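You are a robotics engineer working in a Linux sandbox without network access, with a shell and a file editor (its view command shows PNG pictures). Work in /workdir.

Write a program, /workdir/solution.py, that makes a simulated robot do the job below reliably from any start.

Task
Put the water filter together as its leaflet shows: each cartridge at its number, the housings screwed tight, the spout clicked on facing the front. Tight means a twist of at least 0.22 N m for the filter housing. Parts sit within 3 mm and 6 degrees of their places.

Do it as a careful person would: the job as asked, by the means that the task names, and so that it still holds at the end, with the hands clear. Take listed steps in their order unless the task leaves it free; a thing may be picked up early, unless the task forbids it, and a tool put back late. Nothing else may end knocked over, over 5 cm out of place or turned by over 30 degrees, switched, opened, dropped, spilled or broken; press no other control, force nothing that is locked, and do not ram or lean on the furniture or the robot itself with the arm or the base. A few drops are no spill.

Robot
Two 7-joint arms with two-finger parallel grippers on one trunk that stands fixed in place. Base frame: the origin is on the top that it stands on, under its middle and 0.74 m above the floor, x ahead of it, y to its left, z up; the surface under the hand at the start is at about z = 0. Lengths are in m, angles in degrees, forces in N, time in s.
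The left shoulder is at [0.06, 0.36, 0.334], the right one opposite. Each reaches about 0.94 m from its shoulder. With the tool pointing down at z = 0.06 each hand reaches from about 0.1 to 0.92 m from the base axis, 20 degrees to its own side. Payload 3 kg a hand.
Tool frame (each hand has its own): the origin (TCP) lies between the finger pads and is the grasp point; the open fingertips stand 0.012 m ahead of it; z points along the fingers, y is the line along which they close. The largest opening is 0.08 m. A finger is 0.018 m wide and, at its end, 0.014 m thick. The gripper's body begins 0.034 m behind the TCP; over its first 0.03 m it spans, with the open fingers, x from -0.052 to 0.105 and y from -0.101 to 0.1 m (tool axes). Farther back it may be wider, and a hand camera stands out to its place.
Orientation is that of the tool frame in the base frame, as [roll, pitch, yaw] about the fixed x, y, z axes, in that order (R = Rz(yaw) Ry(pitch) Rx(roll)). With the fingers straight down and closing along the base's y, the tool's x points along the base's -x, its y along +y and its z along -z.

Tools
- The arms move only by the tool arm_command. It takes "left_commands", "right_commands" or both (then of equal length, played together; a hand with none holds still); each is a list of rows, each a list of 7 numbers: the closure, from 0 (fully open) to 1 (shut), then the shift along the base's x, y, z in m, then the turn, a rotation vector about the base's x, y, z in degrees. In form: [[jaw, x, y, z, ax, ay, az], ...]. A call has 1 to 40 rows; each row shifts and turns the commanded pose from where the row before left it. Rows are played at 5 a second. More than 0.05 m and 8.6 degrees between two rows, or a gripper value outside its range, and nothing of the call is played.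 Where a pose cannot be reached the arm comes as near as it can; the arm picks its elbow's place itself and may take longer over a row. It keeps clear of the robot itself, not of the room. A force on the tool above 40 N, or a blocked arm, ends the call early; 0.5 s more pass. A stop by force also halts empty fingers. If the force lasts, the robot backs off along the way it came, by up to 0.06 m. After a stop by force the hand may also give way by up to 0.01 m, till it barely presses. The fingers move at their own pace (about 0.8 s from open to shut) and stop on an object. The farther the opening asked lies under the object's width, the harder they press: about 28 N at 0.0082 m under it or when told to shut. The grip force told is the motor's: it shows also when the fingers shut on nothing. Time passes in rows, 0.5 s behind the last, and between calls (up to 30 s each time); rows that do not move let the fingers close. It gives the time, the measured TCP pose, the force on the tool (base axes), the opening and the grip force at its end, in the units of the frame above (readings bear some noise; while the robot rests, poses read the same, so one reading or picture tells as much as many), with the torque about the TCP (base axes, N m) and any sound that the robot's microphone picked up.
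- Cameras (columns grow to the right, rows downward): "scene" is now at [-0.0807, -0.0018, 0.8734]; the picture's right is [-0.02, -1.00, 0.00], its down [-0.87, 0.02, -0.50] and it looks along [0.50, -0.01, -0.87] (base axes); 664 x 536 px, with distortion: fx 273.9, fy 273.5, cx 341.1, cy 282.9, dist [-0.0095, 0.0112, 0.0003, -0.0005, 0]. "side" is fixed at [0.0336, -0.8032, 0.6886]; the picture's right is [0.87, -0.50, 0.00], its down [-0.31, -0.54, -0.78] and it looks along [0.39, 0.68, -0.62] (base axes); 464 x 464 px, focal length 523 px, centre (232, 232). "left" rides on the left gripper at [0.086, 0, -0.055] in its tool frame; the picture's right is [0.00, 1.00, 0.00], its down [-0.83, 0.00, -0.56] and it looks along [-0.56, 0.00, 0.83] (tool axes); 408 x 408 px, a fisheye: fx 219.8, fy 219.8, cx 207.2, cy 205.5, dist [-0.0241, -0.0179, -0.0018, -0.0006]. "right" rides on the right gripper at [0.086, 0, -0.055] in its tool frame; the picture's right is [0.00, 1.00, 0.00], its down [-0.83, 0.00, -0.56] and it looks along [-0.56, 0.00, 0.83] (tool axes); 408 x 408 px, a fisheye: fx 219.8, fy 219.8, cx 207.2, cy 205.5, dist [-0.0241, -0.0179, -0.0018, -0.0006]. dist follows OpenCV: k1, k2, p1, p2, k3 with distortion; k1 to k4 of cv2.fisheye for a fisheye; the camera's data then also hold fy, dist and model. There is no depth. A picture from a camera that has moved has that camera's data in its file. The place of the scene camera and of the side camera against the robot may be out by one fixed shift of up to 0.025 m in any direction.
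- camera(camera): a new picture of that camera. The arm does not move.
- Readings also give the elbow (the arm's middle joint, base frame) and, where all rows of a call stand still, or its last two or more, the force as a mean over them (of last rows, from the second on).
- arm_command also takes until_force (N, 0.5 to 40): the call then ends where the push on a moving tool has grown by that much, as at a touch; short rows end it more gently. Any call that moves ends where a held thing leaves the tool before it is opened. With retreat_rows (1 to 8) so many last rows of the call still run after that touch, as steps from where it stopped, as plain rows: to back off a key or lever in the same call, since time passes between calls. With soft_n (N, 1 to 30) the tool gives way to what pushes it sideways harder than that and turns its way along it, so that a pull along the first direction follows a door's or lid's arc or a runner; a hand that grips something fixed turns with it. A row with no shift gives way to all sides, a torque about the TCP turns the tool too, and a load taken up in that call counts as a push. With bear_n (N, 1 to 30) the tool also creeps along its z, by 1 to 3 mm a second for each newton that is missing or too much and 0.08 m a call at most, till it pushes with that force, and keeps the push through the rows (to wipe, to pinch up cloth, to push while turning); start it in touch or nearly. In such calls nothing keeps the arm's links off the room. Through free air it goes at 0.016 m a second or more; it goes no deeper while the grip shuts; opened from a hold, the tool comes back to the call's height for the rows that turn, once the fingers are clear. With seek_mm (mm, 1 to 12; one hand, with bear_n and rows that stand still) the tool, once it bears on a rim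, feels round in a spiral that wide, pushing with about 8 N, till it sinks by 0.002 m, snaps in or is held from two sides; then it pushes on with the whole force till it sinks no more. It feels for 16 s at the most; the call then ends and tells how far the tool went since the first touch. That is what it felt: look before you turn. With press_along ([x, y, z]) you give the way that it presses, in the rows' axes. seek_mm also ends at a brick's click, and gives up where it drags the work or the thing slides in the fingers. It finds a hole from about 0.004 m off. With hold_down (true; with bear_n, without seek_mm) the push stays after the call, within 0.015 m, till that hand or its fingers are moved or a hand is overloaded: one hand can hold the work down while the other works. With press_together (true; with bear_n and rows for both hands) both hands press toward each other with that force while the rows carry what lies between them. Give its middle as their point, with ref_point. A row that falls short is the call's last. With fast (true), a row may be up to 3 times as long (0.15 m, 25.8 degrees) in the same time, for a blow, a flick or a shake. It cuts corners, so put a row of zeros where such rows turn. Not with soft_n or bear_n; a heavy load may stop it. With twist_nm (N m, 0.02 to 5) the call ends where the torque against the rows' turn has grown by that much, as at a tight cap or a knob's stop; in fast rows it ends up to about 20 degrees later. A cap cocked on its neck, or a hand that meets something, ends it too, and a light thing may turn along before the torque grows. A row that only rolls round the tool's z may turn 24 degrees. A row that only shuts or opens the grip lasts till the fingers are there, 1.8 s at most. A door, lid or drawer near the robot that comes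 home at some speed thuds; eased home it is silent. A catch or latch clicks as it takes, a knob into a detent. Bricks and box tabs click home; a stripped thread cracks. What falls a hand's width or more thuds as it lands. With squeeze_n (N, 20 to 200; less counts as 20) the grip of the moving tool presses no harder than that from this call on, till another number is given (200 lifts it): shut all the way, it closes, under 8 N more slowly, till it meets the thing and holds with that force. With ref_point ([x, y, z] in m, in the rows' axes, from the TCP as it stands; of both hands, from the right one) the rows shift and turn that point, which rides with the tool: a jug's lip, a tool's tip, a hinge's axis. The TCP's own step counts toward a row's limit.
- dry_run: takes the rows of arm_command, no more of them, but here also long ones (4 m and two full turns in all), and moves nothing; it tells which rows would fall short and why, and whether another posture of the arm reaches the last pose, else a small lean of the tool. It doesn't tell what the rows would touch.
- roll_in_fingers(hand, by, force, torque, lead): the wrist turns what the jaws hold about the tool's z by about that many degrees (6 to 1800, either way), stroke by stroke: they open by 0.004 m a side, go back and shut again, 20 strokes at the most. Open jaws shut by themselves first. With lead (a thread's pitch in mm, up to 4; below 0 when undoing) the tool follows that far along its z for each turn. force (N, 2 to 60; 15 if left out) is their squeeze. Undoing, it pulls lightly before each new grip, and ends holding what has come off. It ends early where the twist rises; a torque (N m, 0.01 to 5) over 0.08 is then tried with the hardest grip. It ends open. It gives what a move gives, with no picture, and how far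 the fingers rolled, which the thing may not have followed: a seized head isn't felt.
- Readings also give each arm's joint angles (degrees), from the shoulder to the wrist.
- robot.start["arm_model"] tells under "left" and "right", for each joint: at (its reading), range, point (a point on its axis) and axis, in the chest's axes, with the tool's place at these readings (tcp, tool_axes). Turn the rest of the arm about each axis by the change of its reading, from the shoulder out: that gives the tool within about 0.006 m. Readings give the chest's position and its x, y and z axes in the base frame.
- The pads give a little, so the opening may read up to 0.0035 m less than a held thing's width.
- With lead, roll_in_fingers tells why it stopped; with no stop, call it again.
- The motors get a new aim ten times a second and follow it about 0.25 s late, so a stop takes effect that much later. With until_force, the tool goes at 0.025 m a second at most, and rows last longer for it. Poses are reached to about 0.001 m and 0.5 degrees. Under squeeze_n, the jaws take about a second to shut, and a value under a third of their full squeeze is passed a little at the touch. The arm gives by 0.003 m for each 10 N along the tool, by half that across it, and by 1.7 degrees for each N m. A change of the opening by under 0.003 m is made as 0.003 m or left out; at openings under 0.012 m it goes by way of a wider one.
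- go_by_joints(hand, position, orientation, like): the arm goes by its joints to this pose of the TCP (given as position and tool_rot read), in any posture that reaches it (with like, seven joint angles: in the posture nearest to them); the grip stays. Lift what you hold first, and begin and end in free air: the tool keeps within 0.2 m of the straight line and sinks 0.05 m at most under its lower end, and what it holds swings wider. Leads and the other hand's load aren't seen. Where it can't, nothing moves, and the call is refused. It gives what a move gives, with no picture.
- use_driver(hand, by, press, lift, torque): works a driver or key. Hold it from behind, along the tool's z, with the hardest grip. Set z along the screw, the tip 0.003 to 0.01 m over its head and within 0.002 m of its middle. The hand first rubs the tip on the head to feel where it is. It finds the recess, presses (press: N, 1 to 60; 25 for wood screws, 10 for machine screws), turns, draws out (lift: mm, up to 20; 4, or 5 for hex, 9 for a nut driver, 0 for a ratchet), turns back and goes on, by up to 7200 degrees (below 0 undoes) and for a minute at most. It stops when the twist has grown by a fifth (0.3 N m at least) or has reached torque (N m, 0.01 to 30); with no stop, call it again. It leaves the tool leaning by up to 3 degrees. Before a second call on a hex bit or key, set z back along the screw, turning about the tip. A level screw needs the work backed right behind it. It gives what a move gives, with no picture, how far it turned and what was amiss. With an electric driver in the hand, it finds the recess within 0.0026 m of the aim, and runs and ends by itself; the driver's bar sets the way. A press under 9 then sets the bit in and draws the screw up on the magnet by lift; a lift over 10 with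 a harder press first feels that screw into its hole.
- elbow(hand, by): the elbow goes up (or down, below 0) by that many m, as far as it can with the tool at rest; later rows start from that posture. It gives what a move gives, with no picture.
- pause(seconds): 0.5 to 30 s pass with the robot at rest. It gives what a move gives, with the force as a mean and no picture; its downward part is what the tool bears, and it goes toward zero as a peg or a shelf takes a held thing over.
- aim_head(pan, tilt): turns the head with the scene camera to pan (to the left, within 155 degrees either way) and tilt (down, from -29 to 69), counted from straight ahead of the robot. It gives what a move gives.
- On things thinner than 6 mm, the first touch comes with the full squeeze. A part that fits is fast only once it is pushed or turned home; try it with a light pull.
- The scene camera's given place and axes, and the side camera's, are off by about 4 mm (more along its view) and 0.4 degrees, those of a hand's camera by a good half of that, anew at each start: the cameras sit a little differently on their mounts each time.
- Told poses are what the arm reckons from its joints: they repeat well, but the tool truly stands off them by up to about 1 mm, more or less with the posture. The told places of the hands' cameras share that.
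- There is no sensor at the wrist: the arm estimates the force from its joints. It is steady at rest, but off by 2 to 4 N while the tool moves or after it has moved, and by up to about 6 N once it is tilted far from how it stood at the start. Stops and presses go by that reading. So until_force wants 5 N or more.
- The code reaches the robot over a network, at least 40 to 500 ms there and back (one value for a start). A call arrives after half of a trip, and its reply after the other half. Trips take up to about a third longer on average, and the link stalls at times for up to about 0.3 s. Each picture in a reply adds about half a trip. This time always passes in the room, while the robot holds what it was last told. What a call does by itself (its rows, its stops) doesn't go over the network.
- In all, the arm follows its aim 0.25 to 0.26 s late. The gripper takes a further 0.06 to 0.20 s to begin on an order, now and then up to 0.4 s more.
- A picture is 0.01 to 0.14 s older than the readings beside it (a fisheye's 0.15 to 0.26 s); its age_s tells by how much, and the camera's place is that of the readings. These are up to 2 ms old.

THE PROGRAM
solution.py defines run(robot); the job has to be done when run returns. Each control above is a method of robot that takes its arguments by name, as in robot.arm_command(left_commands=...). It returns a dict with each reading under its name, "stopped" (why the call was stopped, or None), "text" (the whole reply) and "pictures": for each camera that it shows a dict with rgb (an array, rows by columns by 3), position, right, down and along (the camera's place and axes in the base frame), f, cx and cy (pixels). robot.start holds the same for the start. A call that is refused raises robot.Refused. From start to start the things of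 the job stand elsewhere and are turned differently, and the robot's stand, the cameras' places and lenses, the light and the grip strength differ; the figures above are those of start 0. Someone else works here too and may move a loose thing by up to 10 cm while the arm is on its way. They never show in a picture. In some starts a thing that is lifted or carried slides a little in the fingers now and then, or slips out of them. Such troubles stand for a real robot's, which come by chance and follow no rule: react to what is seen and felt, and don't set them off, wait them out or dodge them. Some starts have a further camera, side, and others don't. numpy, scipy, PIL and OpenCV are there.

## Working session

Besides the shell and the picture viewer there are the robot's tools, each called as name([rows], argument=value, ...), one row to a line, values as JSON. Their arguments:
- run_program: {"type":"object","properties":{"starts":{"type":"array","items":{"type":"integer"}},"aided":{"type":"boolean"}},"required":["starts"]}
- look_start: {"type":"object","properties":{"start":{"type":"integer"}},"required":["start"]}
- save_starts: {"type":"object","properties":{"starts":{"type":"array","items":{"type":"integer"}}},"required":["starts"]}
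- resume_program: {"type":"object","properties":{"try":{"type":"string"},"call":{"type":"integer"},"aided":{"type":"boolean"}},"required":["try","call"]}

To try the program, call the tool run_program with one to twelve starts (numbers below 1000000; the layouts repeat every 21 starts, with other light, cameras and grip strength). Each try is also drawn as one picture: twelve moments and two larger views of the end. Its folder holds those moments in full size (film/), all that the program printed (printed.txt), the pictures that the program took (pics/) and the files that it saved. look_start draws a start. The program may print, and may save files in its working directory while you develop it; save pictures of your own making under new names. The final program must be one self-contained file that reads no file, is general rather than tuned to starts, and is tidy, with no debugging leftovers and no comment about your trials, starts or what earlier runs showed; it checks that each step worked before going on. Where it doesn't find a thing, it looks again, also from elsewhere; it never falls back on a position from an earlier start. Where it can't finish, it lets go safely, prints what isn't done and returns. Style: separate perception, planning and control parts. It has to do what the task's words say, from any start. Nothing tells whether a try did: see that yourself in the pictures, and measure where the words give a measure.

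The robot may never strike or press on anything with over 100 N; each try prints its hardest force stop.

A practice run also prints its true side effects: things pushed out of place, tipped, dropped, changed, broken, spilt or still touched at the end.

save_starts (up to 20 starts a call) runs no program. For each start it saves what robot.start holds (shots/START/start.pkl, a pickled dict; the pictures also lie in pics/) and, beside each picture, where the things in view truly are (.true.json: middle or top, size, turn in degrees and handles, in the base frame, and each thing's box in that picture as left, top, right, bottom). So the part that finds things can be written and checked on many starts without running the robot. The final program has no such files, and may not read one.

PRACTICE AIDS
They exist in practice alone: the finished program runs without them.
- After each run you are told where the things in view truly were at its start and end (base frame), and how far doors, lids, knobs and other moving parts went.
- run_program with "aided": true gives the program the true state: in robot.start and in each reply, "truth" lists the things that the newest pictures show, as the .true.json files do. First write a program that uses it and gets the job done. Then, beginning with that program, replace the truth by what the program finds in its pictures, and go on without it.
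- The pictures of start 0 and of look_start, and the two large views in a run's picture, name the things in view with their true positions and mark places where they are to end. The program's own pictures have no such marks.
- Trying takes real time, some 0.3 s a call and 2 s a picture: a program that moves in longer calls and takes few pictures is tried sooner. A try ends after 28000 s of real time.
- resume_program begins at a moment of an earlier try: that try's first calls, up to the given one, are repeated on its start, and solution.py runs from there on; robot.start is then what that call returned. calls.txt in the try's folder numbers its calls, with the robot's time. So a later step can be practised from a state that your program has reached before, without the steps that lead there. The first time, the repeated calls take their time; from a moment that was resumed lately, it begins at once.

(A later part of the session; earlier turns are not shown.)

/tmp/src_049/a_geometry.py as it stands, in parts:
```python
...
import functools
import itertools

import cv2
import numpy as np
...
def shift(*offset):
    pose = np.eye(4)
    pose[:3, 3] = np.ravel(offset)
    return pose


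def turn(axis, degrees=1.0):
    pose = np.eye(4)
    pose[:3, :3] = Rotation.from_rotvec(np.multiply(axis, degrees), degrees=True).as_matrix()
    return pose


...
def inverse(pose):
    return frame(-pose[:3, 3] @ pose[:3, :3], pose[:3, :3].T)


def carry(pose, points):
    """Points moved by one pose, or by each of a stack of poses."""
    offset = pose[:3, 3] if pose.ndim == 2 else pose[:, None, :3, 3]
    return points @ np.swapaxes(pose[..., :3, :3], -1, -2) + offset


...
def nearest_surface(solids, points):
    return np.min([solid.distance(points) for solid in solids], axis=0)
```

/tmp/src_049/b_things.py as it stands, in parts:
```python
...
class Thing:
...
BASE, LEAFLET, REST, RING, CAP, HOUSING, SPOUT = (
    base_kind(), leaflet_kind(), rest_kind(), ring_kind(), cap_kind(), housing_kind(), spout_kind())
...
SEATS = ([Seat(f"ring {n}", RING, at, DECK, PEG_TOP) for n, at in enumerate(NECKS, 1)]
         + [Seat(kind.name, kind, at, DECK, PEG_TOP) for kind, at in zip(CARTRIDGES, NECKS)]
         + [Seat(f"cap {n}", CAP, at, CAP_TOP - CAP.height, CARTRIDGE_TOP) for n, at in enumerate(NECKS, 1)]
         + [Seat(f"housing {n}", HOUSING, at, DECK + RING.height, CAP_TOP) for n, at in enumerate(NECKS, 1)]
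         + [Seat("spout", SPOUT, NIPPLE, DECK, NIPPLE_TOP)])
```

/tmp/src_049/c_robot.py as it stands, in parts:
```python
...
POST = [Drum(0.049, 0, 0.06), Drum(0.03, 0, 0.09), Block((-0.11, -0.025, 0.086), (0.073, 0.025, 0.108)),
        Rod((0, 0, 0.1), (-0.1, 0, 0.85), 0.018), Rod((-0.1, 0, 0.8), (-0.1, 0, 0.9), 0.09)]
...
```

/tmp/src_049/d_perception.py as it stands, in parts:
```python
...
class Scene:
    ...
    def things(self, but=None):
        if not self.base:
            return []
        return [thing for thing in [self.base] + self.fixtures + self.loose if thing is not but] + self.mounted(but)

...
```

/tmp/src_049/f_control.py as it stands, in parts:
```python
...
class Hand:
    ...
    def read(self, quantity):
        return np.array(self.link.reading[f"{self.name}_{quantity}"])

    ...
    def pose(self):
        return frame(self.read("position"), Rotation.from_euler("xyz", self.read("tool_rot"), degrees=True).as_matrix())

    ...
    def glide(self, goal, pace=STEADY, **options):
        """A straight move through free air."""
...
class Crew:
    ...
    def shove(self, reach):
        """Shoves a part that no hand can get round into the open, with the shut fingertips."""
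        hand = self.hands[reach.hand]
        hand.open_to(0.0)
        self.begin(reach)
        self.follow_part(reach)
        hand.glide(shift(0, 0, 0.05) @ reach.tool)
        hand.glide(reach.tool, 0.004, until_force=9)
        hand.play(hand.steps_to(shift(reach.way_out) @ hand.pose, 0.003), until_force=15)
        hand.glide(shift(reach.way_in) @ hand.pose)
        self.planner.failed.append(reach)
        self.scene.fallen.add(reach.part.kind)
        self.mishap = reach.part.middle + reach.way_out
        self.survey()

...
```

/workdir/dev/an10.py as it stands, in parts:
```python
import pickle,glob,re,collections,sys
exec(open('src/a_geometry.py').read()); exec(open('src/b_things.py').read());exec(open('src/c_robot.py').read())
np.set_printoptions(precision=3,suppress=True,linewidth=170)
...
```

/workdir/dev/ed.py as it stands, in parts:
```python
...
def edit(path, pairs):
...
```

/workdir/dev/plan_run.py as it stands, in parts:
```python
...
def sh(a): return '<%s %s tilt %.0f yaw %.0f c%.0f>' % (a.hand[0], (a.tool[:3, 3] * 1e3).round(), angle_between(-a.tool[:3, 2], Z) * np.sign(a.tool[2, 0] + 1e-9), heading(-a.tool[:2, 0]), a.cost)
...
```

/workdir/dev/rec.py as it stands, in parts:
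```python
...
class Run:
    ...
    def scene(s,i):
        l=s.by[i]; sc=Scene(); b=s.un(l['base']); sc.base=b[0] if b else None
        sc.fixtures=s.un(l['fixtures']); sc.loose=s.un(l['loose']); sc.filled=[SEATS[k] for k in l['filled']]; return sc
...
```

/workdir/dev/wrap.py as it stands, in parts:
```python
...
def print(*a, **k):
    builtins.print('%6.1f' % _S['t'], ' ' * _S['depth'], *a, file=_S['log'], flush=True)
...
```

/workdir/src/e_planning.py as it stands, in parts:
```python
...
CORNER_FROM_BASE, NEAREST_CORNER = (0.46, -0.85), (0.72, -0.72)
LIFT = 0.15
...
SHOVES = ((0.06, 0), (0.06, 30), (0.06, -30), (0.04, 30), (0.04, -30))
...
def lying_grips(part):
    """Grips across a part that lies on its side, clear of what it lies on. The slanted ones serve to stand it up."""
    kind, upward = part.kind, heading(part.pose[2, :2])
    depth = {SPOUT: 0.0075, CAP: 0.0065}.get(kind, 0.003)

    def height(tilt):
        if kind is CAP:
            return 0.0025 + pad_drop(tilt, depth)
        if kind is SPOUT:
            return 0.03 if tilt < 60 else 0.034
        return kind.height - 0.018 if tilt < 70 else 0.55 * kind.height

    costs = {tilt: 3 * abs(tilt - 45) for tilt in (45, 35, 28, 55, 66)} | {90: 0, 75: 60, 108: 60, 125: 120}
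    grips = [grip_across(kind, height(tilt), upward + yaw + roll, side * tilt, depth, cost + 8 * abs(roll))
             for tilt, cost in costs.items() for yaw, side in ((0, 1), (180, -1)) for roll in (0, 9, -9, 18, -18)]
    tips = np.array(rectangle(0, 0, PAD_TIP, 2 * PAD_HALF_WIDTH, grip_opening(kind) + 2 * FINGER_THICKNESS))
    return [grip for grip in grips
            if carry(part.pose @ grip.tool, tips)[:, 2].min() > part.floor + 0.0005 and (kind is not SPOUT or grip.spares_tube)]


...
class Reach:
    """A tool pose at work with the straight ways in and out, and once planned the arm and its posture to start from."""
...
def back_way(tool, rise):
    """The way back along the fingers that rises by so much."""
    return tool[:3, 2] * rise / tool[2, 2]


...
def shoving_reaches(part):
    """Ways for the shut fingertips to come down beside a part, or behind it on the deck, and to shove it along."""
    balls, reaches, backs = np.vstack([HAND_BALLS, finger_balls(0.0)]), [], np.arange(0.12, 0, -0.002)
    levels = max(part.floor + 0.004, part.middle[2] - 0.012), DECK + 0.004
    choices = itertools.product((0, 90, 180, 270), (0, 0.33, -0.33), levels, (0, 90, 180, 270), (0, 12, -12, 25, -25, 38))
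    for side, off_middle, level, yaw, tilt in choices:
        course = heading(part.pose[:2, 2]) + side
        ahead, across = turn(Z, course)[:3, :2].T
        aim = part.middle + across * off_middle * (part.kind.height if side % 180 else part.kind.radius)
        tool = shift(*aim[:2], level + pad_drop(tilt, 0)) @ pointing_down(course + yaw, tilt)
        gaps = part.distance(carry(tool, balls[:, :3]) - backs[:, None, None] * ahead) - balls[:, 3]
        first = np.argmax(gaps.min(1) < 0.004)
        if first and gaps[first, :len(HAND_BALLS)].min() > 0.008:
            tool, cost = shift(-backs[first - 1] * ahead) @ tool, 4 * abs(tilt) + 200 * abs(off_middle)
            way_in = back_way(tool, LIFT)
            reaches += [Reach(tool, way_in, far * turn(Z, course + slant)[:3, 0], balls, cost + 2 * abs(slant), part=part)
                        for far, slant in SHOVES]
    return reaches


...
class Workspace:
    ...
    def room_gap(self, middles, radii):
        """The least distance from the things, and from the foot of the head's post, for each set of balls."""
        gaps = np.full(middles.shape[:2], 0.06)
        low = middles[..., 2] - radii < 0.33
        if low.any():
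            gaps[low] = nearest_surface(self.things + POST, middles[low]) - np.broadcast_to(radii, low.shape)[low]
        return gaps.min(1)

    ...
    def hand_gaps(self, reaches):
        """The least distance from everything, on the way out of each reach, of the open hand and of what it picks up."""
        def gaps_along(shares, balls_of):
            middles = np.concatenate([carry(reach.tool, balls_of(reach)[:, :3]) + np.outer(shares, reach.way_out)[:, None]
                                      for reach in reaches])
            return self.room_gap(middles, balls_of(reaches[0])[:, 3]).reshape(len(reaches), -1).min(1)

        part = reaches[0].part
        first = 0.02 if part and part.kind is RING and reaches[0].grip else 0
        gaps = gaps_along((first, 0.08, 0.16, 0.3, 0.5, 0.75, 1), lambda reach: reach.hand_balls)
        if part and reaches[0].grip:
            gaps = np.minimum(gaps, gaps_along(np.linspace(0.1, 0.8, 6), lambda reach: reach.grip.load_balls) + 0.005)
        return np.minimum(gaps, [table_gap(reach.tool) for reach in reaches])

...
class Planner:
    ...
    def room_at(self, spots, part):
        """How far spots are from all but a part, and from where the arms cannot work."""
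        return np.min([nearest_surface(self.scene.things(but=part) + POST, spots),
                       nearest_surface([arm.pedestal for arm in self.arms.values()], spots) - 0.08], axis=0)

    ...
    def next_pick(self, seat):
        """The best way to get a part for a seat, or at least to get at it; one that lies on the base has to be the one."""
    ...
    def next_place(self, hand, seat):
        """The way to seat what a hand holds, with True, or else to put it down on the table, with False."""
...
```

```bash
cd /workdir; cat > /tmp/e.py <<'E'
exec(open('dev/ed.py').read())
edit('src/e_planning.py', [
('''            tool, cost = shift(-backs[first - 1] * ahead) @ tool, 4 * abs(tilt) + 200 * abs(off_middle)
            way_in = back_way(tool, LIFT)
            reaches += [Reach(tool, way_in, far * turn(Z, course + slant)[:3, 0], balls, cost + 2 * abs(slant), part=part)
                        for far, slant in SHOVES]
''','''            tool = shift(-backs[first - 1] * ahead) @ tool
            reaches += [Reach(tool, back_way(tool, LIFT), far * turn(Z, course + slant)[:3, 0], balls, part=part,
                              cost=4 * abs(tilt) + 2 * abs(slant) + 200 * abs(off_middle) + yaw % 180) for far, slant in SHOVES]
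'''),
(('''        def gaps_along(shares, balls_of):''','''        return np.minimum(gaps, [table_gap'''), '''        def gaps_along(shares, way, balls):
            middles = np.concatenate([carry(reach.tool, balls(reach)[:, :3]) + np.outer(shares, way(reach))[:, None]
                                      for reach in reaches])
            return self.room_gap(middles, balls(reaches[0])[:, 3]).reshape(len(reaches), -1).min(1)

        way_in, way_out, hand_balls, load = map(operator.attrgetter, ("way_in", "way_out", "hand_balls", "grip.load_balls"))
        part, grip = reaches[0].part, reaches[0].grip
        gaps = gaps_along((0.02 if part and grip and part.kind is RING else 0, 0.08, 0.16, 0.3, 0.5, 0.75, 1), way_out, hand_balls)
        if part and grip:
            gaps = np.minimum(gaps, gaps_along(np.linspace(0.1, 0.8, 6), way_out, load) + 0.005)
        elif part:
            gaps = np.minimum(gaps, gaps_along(np.linspace(0.15, 1, 6), way_in, hand_balls))
'''),
('''on the way out of each reach, of the open hand''','''on the ways of each reach, of the open hand'''),
('''        return kind.height - 0.018 if tilt < 70 else 0.55 * kind.height
''','''        return kind.height - 0.018 if tilt < 70 else 0.55 * kind.height if tilt < 130 else 0.02
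'''),
('''{90: 0, 75: 60, 108: 60, 125: 120}''','''{90: 0, 75: 60, 108: 60, 125: 120, 138: 180}'''),
('''        return np.min([nearest_surface(self.scene.things(but=part) + POST, spots),
''','''        wall = self.scene.base.pose[0, 3] + CORNER_FROM_BASE[0]
        return np.min([nearest_surface(self.scene.things(but=part) + POST, spots), wall - spots[:, 0] - 0.12,
'''),
])
edit('src/a_geometry.py', [('import itertools\n','import itertools\nimport operator\n')])
edit('src/f_control.py', [('''        hand.glide(shift(0, 0, 0.05) @ reach.tool)
''','''        hand.glide(shift(back_way(reach.tool, 0.05)) @ reach.tool)
''')])
E
python3 /tmp/e.py; cat > dev/q56.py <<'E'
exec(open('/workdir/dev/scn.py').read())
for a in A:
    sc,H,P,part=load(a); kind=part.kind; sc.loose=[p for p in sc.loose if p.kind is not kind or p is part]; seat=[s for s in SEATS if s not in sc.filled and s.kind is kind][0]; print(a,part.middle)
    for k in range(5):
        t0=time.time()
        try: r=P.next_pick(seat)
        except Setback as e: print('  ',e); break
        if not r.grip:
            print('   shove',sh(r),'from part',(r.tool[:3,3]-part.middle)*1e3,'way',r.way_out*1e3,'%.0fs'%(time.time()-t0)); part.pose=shift(0.8*r.way_out)@part.pose; P.failed.append(r); continue
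        h=H[r.hand]; h.joints=r.joints; sc.loose.remove(r.part); h.load=Thing(r.part.kind,inverse(r.grip.tool))
        try: p,seated=P.next_place(r.hand,seat)
        except Setback as e: print('  ',sh(r),e); break
        print('  ',r.part.kind.name,sh(r),'->',sh(p),'seated' if seated else 'lean %.0f'%Thing(kind,p.target).lean,'%.0fs'%(time.time()-t0)); h.load=None; h.joints=P.parking[r.hand]
        if seated: break
        sc.loose.append(Thing(r.part.kind,p.target)); part=sc.loose[-1]; P.failed.append(p)
E
(OPENBLAS_NUM_THREADS=1 timeout 560 python3 dev/q56.py 049_start44_1730 049_start45_545 > /tmp/o1 2>&1 & OPENBLAS_NUM_THREADS=1 timeout 560 python3 dev/q56.py 049_start49_2690 049_start46_2260 >/tmp/o2 2>&1; wait); cat /tmp/o1 /tmp/o2; awk '$1>2088' runs/049_start44/log.txt | grep -E "spout|STOP.*force" | grep -vE "^ *spout at" | sed -E 's/ +/ /g; s/cost.*//' | cut -c1-150 | head -36
```

```text
049_start44_1730 [ 0.155 -0.282  0.026]
   shove <l [ 201. -355.   29.] tilt -25 yaw -148 c1636> from part [ 45.573 -72.932   2.679] way [-2.094 59.963  0.   ] 31s
   shove <r [ 113. -219.   57.] tilt 38 yaw 32 c1303> from part [-40.236  15.327  30.998] way [50.883 31.795  0.   ] 30s
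   housing <r [ 213. -239.   28.] tilt 46 yaw -67 c313> -> <r [268. -66. 131.] tilt -45 yaw 156 c100> seated 9s
049_start45_545 [0.515 0.351 0.017]
   shove <l [592. 380.  17.] tilt 0 yaw -70 c1149> from part [77.025 28.129  0.   ] way [-59.1    10.355   0.   ] 10s
   shove <l [449. 319.  17.] tilt 0 yaw -70 c740> from part [-18.471 -40.812   0.   ] way [-20.582  56.359   0.   ] 10s
   cartridge 1 <l [480. 415.  20.] tilt -24 yaw -160 c256> -> <l [271. 109. 116.] tilt 66 yaw -75 c101> seated 2s
049_start49_2690 [ 0.114 -0.235  0.026]
   shove <l [  53. -192.   57.] tilt -25 yaw -125 c1663> from part [-60.468  42.657  30.679] way [59.753 -5.439  0.   ] 31s
   housing <r [ 190. -259.   28.] tilt 49 yaw -45 c372> -> <r [ 457. -170.   28.] tilt 48 yaw -60 c86> lean 90 10s
   housing <r [ 422. -109.   28.] tilt 35 yaw 120 c251> -> <r [271. -20. 131.] tilt -55 yaw 144 c113> seated 5s
049_start46_2260 [ 0.099 -0.224  0.026]
   housing <r [  73. -200.   28.] tilt 36 yaw 129 c477> -> <r [ 322. -119.  131.] tilt -55 yaw 141 c121> seated 17s
2146.0 = track spout at [ 333.7 -153.7 12.8] lean 94.0 yaw -83.4 | err [-0.3 1.3 2.8] true tilt 95 yaw 155.0 (0.1s)
2149.3 = track spout at [ 334.2 -154.6 12.8] lean 94.0 yaw -83.3 | err [0.2 0.4 2.8] true tilt 95 yaw 155.0 (0.1s)
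2155.9 = check_load in tool [-0.3 0.2 6.9] [52.8 -0.1] spout at [ 415.6 -143.8 159.5] lean 95.1 yaw -82.4 | err [ 2.6 0.2 -0.5] true tilt 95 yaw 155.0
2160.4 = check_load in tool [0.1 0.2 6.1] [52.9 -0.1] spout at [ 332.7 -259.6 168.1] lean 94.4 yaw -119.9 | err [ 2.7 -1.6 0.1] true tilt 94 yaw 58.0 
2166.2 . #1011 arm r 8 x [ 0. 0. -14. 0. 0. 0.] {'until_force': 6} -> [ 322.9 -280.8 19.2] [-171.1 26.2 -26.4] F [-1.8 0.1 -1.1] Mz -0.1 gap 20.7 28.0
2169.4 = track spout at [ 332.5 -255.4 12.8] lean 94.0 yaw -125.3 | err [ 0.5 -1.4 2.8] true tilt 95 yaw 117.0 (0.7s)
2173.2 = track spout at [ 332.1 -253.7 12.8] lean 94.0 yaw -121.3 | err [0.1 0.3 2.8] true tilt 95 yaw 117.0 (0.1s)
2176.5 = track spout at [ 332. -254.9 12.8] lean 94.0 yaw -120.9 | err [-0. -0.9 2.8] true tilt 95 yaw 117.0 (0.6s)
2184.0 = check_load in tool [-0.3 0.1 6.3] [52.7 0. ] spout at [ 398.3 -303. 159.7] lean 94.9 yaw -120.2 | err [ 2.3 -1. -0.3] true tilt 95 yaw 118.0 
2186.6 = check_load in tool [0.6 0. 6.3] [52.7 0. ] spout at [ 303.4 -261.9 167.3] lean 94.0 yaw -45.1 | err [2.4 2.1 0.3] true tilt 94 yaw 135.0 (0.1
2192.3 . #1028 arm r 8 x [ 0. 0. -14. 0. 0. 0.] {'until_force': 6} -> [ 322. -279.3 19.1] [-171.2 27.1 48.7] F [-1.1 -0.9 0.4] Mz 0.01 gap 21.0 27.9 S
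2195.4 = track spout at [ 298. -261.6 12.8] lean 94.0 yaw -46.3 | err [-1. 1.4 2.8] true tilt 95 yaw -168.0 (0.1s)
2209.7 = track spout at [ 302.1 -261.5 12.8] lean 94.0 yaw -50.5 | err [3.1 1.5 2.8] true tilt 95 yaw -168.0 (0.1s)
2213.0 spout: the spout is no longer where it was
2269.8 = track spout at [ 297.4 -262.4 12.8] lean 94.0 yaw -45.5 | err [-1.6 0.6 2.8] true tilt 95 yaw -168.0 (0.7s)
2273.7 spout: the spout is no longer where it was
2333.7 = track spout at [ 298.3 -262.3 12.8] lean 94.0 yaw -46.2 | err [-0.7 0.7 2.8] true tilt 95 yaw -168.0 (0.1s)
2336.9 spout: the spout is no longer where it was
2395.0 = track spout at [ 297.9 -261.9 12.8] lean 94.0 yaw -46.4 | err [-1.1 1.1 2.8] true tilt 95 yaw -168.0 (0.8s)
2398.9 spout: the spout is no longer where it was
2414.6 spout: go_by_joints was refused: it found no way there; nothing moved
2498.2 = track spout at [ 297.9 -262.1 12.8] lean 94.0 yaw -45.7 | err [-1.1 0.9 2.8] true tilt 95 yaw -168.0 (0.1s)
2501.5 spout: the spout is no longer where it was
2556.3 = track spout at [ 298. -262.4 12.8] lean 94.0 yaw -46.1 | err [-1. 0.6 2.8] true tilt 95 yaw -168.0 (0.7s)
2560.2 spout: the spout is no longer where it was
2562.3 SKIP spout spout could not be fitted
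```

```bash
cd /workdir; ls; wc -l src/*; cat build.sh; ls runs | tail -20
```

```text
__pycache__
build.sh
dev
last.sh
pics
runs
shots
solution.py
src
start0
truth_all.txt
util_truth.py
v
   169 src/a_geometry.py
   248 src/b_things.py
   125 src/c_robot.py
   574 src/d_perception.py
   576 src/e_planning.py
   434 src/f_control.py
   276 src/g_job.py
  2402 total
#!/bin/bash
cd /workdir; cat src/[a-z]_*.py "$@" > solution.py; python -m py_compile solution.py && wc -l solution.py
043_start39
043_start40
044_start20
045_start20
046_start41
046_start62
047_start28
047_start29
047_start30
047_start31
047_start32
047_start33
048_start0
048_start5
049_start43
049_start44
049_start45
049_start46
049_start48
049_start49
```

```bash
cd /workdir; cat src/g_job.py
```

```text
# ======================================================================================
# The job
# ======================================================================================

ATTEMPTS = 10
PUSH = 32
TIGHT, SCREW_PACE = 0.42, 6
FREE_TURN, MOST_TURN, WIND_UP = 360 * THREAD_LENGTH / THREAD_PITCH - 10, 1500, 35
HEIGHT_TOLERANCE, PLACE_TOLERANCE, TURN_TOLERANCE = 0.0018, 0.003, 6.0


class Assembly:
    """Fills the seats one after the other, in the leaflet's order."""

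    def __init__(self, robot):
        self.crew = Crew(robot)
        self.scene, self.planner = self.crew.scene, self.crew.planner
        self.done, self.in_doubt, self.turned = [], True, dict.fromkeys(SEATS, 0.0)

    def carry_out(self):
        for hand in self.crew.hands.values():
            hand.glide(shift(0, 0, max(0.38 - hand.pose[2, 3], 0)) @ hand.pose, BRISK)
        for seat in SEATS:
            self.complete(seat)
            self.done.append(seat)

    def complete(self, seat):
        self.planner.barred.clear()
        for attempt in range(1, ATTEMPTS + 1):
            try:
                if self.in_doubt:
                    self.crew.survey()
                    self.in_doubt = False
                self.bring(seat)
                self.secure(seat)
                return
            except Setback as setback:
                print(f"{seat.name}: {setback}")
                dropped = self.crew.recover(setback)
                self.in_doubt |= dropped or isinstance(setback, Lost) or attempt % 3 == 0
                if not isinstance(setback, Barred):
                    self.planner.barred.clear()
        raise Setback(f"{seat.name} could not be fitted")

    def bring(self, seat):
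        """Gets a part onto its seat, by way of the table where one grip does not serve or a neighbour is in the way."""
        crew = self.crew
        for _ in range(6):
            if seat in self.scene.filled:
                return None
            if not crew.hand.load:
                reach = self.planner.next_pick(seat)
                if not reach.grip:
                    crew.shove(reach)
                    continue
                crew.pick_up(reach)
            if crew.hand.grip.needs_handover and seat.kind is CAP:
                crew.hand_over()
            reach, seated = self.planner.next_place(crew.hand.name, seat)
            if seated:
                return self.insert(seat, reach)
            crew.set_down(reach)
        raise Setback("the part could not be got into a grip that serves")

    def insert(self, seat, reach):
        crew = self.crew
        crew.begin(reach)
        hand, crew.link.sounds = crew.hand, ""
        for clearance in (0.02, 0.0005 if seat.kind is RING else 0.004):
            view = crew.look()
            crew.check_load(view)
            self.scene.track_base(view, crew.held())
            above = hand.tool_for(shift(0, 0, seat.entry + clearance) @ self.scene.place_of(seat))
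            hand.glide(above, STEADY if clearance > 0.01 else 0.005)
        hand.settle(above, hand.load.pose[:3, 3], 0.0005, tries=12)
        if seat.kind is RING:
            crew.drop_ring()
        else:
            self.lower(seat)
            hand.let_go(grip_opening(seat.kind))
        self.scene.filled.append(seat)
        self.turned[seat] = 0.0
        hand.withdraw()

    def lower(self, seat):
        """Lowers the held part until it bears, feeling round where it catches on a rim, and pushes it home."""
        hand = self.crew.hand
        rest = self.scene.place_of(seat)[2, 3] + THREAD_LENGTH * (seat.kind is HOUSING)

        def height():
            return hand.carried.pose[2, 3] - rest

        entered = min(0.012, 0.55 * seat.entry)
        for _ in range(3):
            if height() > max(entered, seat.entry - 0.008):
                hand.feel_down(height() - seat.entry + 0.012, 9)
            if 0.012 < height() < seat.entry - 0.008:
                hand.feel_down(height() - 0.008, 12, 0.005)
            if height() < entered:
                hand.feel_down(height() + 0.005, 9)
                break
            hand.wait(5, bear_n=12, seek_mm=4, press_along=[0, 0, -1])
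        if not hand.grips(seat.kind):
            raise Setback("the part has left the fingers")
        if height() > entered:
            self.scene.fallen.add(seat.kind)
            raise Setback("the part does not go on")
        if seat.kind is not HOUSING and not self.clicked:
            hand.feel_down(height() + 0.012, PUSH - 9)

    @property
    def clicked(self):
        return "snap" in self.crew.link.sounds

    def inspect(self, seat):
        """The part on a seat, with its pose in the seat's frame."""
        crew, middle = self.crew, carry(self.scene.place_of(seat), seat.kind.middle)
        ahead = carry(inverse(crew.hand.pose), middle)
        if length(ahead[:2]) > 0.06 or not 0 < ahead[2] < 0.22:
            tools = [(shift(middle + 0.09 * Z) @ spin @ pointing_down(0), 0) for spin in SPINS]
            crew.begin(self.planner.best_of_both(bare_reaches(tools, FULL_OPENING, 0.05)))
        view = crew.look()
        self.scene.track_base(view)
        part = self.scene.inspect(seat, [view])
        if not part:
            self.give_up(seat)
        return part

    def secure(self, seat):
        """Checks a part that has been let go on its seat, and works on it until it is home."""
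        {RING: self.flatten, HOUSING: self.tighten, SPOUT: self.click_on}.get(seat.kind, self.press)(seat)

    def give_up(self, seat):
        self.scene.filled.remove(seat)
        self.scene.fallen.add(seat.kind)
        raise Lost("the part is not on its seat")

    def flatten(self, seat):
        ring = self.inspect(seat)
        for attempt in range(5):
            down = self.smooth(seat, ring, wipe=ring.lean > 14 and attempt % 3 < 2)
            ring = self.inspect(seat)
            if down and ring.lean < 4.5:
                return
        raise Setback("the ring does not lie flat")

    def smooth(self, seat, ring, wipe):
        """Pushes a cocked ring down with a finger on either side of the neck, one of them over its raised side.

        Where that side is caught on the neck's rim, the finger first wipes it outward. Tells whether both got down.
        """
        crew, place, wide = self.crew, self.scene.place_of(seat), 0.0455
        raised = heading(-(place @ ring.pose)[:2, 2])
        tools = [(shift(place[:3, 3] + 0.042 * Z) @ pointing_down(raised + 90 + half + off), 4 * abs(off))
                 for half in (0, 180) for off in (0, 15, -15, 30, -30)]
        crew.begin(self.planner.best_of_both(bare_reaches(tools, wide, 0.08)))
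        hand, above = crew.hand, crew.reach.tool
        hand.open_to(0.036 if wipe else wide)
        hand.glide(above)
        hand.settle(above)
        if wipe:
            hand.feel_down(0.013, 6)
            hand.play([np.r_[-0.001 * Z, 0, 0, 0]])
            hand.open_to(wide)
        for stroke in range(8):
            depth = hand.pose[2, 3] - place[2, 3] - 0.0185
            if depth < 0.0015:
                break
            twist = step_between(hand.pose, above @ turn(Z, 12 * (-1) ** stroke))[3:] @ hand.pose[:3, 2]
            hand.roll(twist, min(depth, 0.006), 5, until_force=14)
        hand.withdraw()
        return depth < 0.0015

    def gauge(self, seat, push):
        """By how much a part stands too high, felt with the shut fingertips; a high one is first pushed down."""
        crew, top = self.crew, carry(self.scene.place_of(seat), seat.kind.height * Z)
        hover = min(seat.entry, 0.016) + 0.004
        tools = [(shift(top + hover * Z) @ spin @ pointing_down(0) @ shift(0, 0, -PAD_TIP), 0) for spin in SPINS]
        reach = self.planner.best_of_both(bare_reaches(tools, 0.0, 0.03))
        crew.begin(reach)
        hand = crew.hand
        hand.open_to(0.0)
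        hand.glide(reach.tool, 0.005, until_force=9)
        touched = hand.feel_down(hover + 0.005, 7)
        if touched and (push or hand.pose[2, 3] - PAD_TIP - top[2] > HEIGHT_TOLERANCE):
            hand.feel_down(0.03, 33)
        excess = hand.pose[2, 3] - PAD_TIP - top[2]
        hand.withdraw()
        if not touched or excess < -0.0035:
            self.give_up(seat)
        return excess

    def press(self, seat):
        if self.gauge(seat, push=False) > PLACE_TOLERANCE:
            raise Setback("the part does not go home")

    def click_on(self, seat):
        """A spout that has not clicked yet is pushed home if it faces the front, else it is taken off again."""
        spout = self.inspect(seat)
        askew = abs(heading(spout.pose[:2, 0])) > (TURN_TOLERANCE if self.clicked else 0.7 * TURN_TOLERANCE)
        if askew and not self.clicked:
            self.scene.filled.remove(seat)
            self.scene.loose.append(Thing(SPOUT, self.scene.place_of(seat) @ spout.pose))
        if askew:
            raise Setback("the spout does not face the front")
        if not self.clicked and self.gauge(seat, push=True) > HEIGHT_TOLERANCE:
            raise Setback("the spout does not click on")

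    def tighten(self, seat):
        tight = self.screw(seat)
        if self.gauge(seat, push=False) > HEIGHT_TOLERANCE or not tight:
            raise Setback("the housing is not down and tight")

    def screw(self, seat):
        """Screws a housing down stroke by stroke, the last bit by feel, and tells whether it was left tight."""
        crew, opening = self.crew, grip_width(HOUSING) + 0.011
        grip_point = carry(seat.pose, (HOUSING.height - 0.01) * Z)
        reach, stroke = self.planner.screwing(carry(self.scene.base.pose, grip_point), opening)
        crew.begin(reach)
        hand = crew.hand
        hand.open_to(opening)
        hand.glide(shift(0, 0, 0.035) @ reach.tool)
        self.scene.track_base(crew.look())
        tool = frame(carry(self.scene.base.pose, grip_point), reach.tool[:3, :3])
        hand.glide(tool, 0.005, until_force=9)
        stroke, tight, free = min(stroke, SCREW_PACE * (MOST_ROWS - 1)), False, True
        for _ in range(int(MOST_TURN / stroke) + 1):
            hand.settle(tool)
            start = hand.pose, hand.joints
            tight = self.turn_housing(seat, stroke, opening)
            free = hand.let_go(opening)
            if tight or not free:
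                break
            hand.roll(-hand.rolled_since(*start), hand.pose[2, 3] - tool[2, 3])
        free &= hand.slip_off()
        hand.withdraw()
        return tight and free

    def turn_housing(self, seat, stroke, opening):
        """One stroke: brisk while the thread is known to run free, then by feel. Tells whether the housing got tight."""
        hand, slack = self.crew.hand, self.crew.hand.twist
        hand.clamp(SQUEEZE)
        if not hand.grips(HOUSING):
            hand.open_to(opening)
            raise Setback("the fingers missed the housing")
        start, left = (hand.pose, hand.joints), FREE_TURN - self.turned[seat]
        degrees = min(stroke, left if left > -2 * WIND_UP else stroke)
        stopped = degrees > 0 and hand.roll(degrees, THREAD_PITCH * degrees / 360, SCREW_PACE, twist_nm=0.45)
        tight = bool(stopped or degrees < stroke) and hand.wind_up(slack, TIGHT, WIND_UP)
        self.turned[seat] = FREE_TURN if tight else self.turned[seat] + hand.rolled_since(*start)
        return tight

    def finish(self):
        """Puts down whatever is still held and clears the table of both arms."""
        crew = self.crew
        for _ in range(3):
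            try:
                if crew.hand.load:
                    crew.set_down(self.planner.next_place(crew.hand.name, None)[0])
                for name in (crew.hand.name,) + HANDS:
                    crew.park(name)
                return
            except Setback as setback:
                print(f"Clearing up: {setback}")
                crew.recover(setback)


def run(robot):
    assembly = Assembly(robot)
    try:
        assembly.carry_out()
    except Exception as trouble:
        print(f"Stopped: {trouble!r}")
    assembly.finish()
    left = [seat.name for seat in SEATS if seat not in assembly.done]
    print("Not done: " + ", ".join(left) if left else "The water filter is put together.")
```

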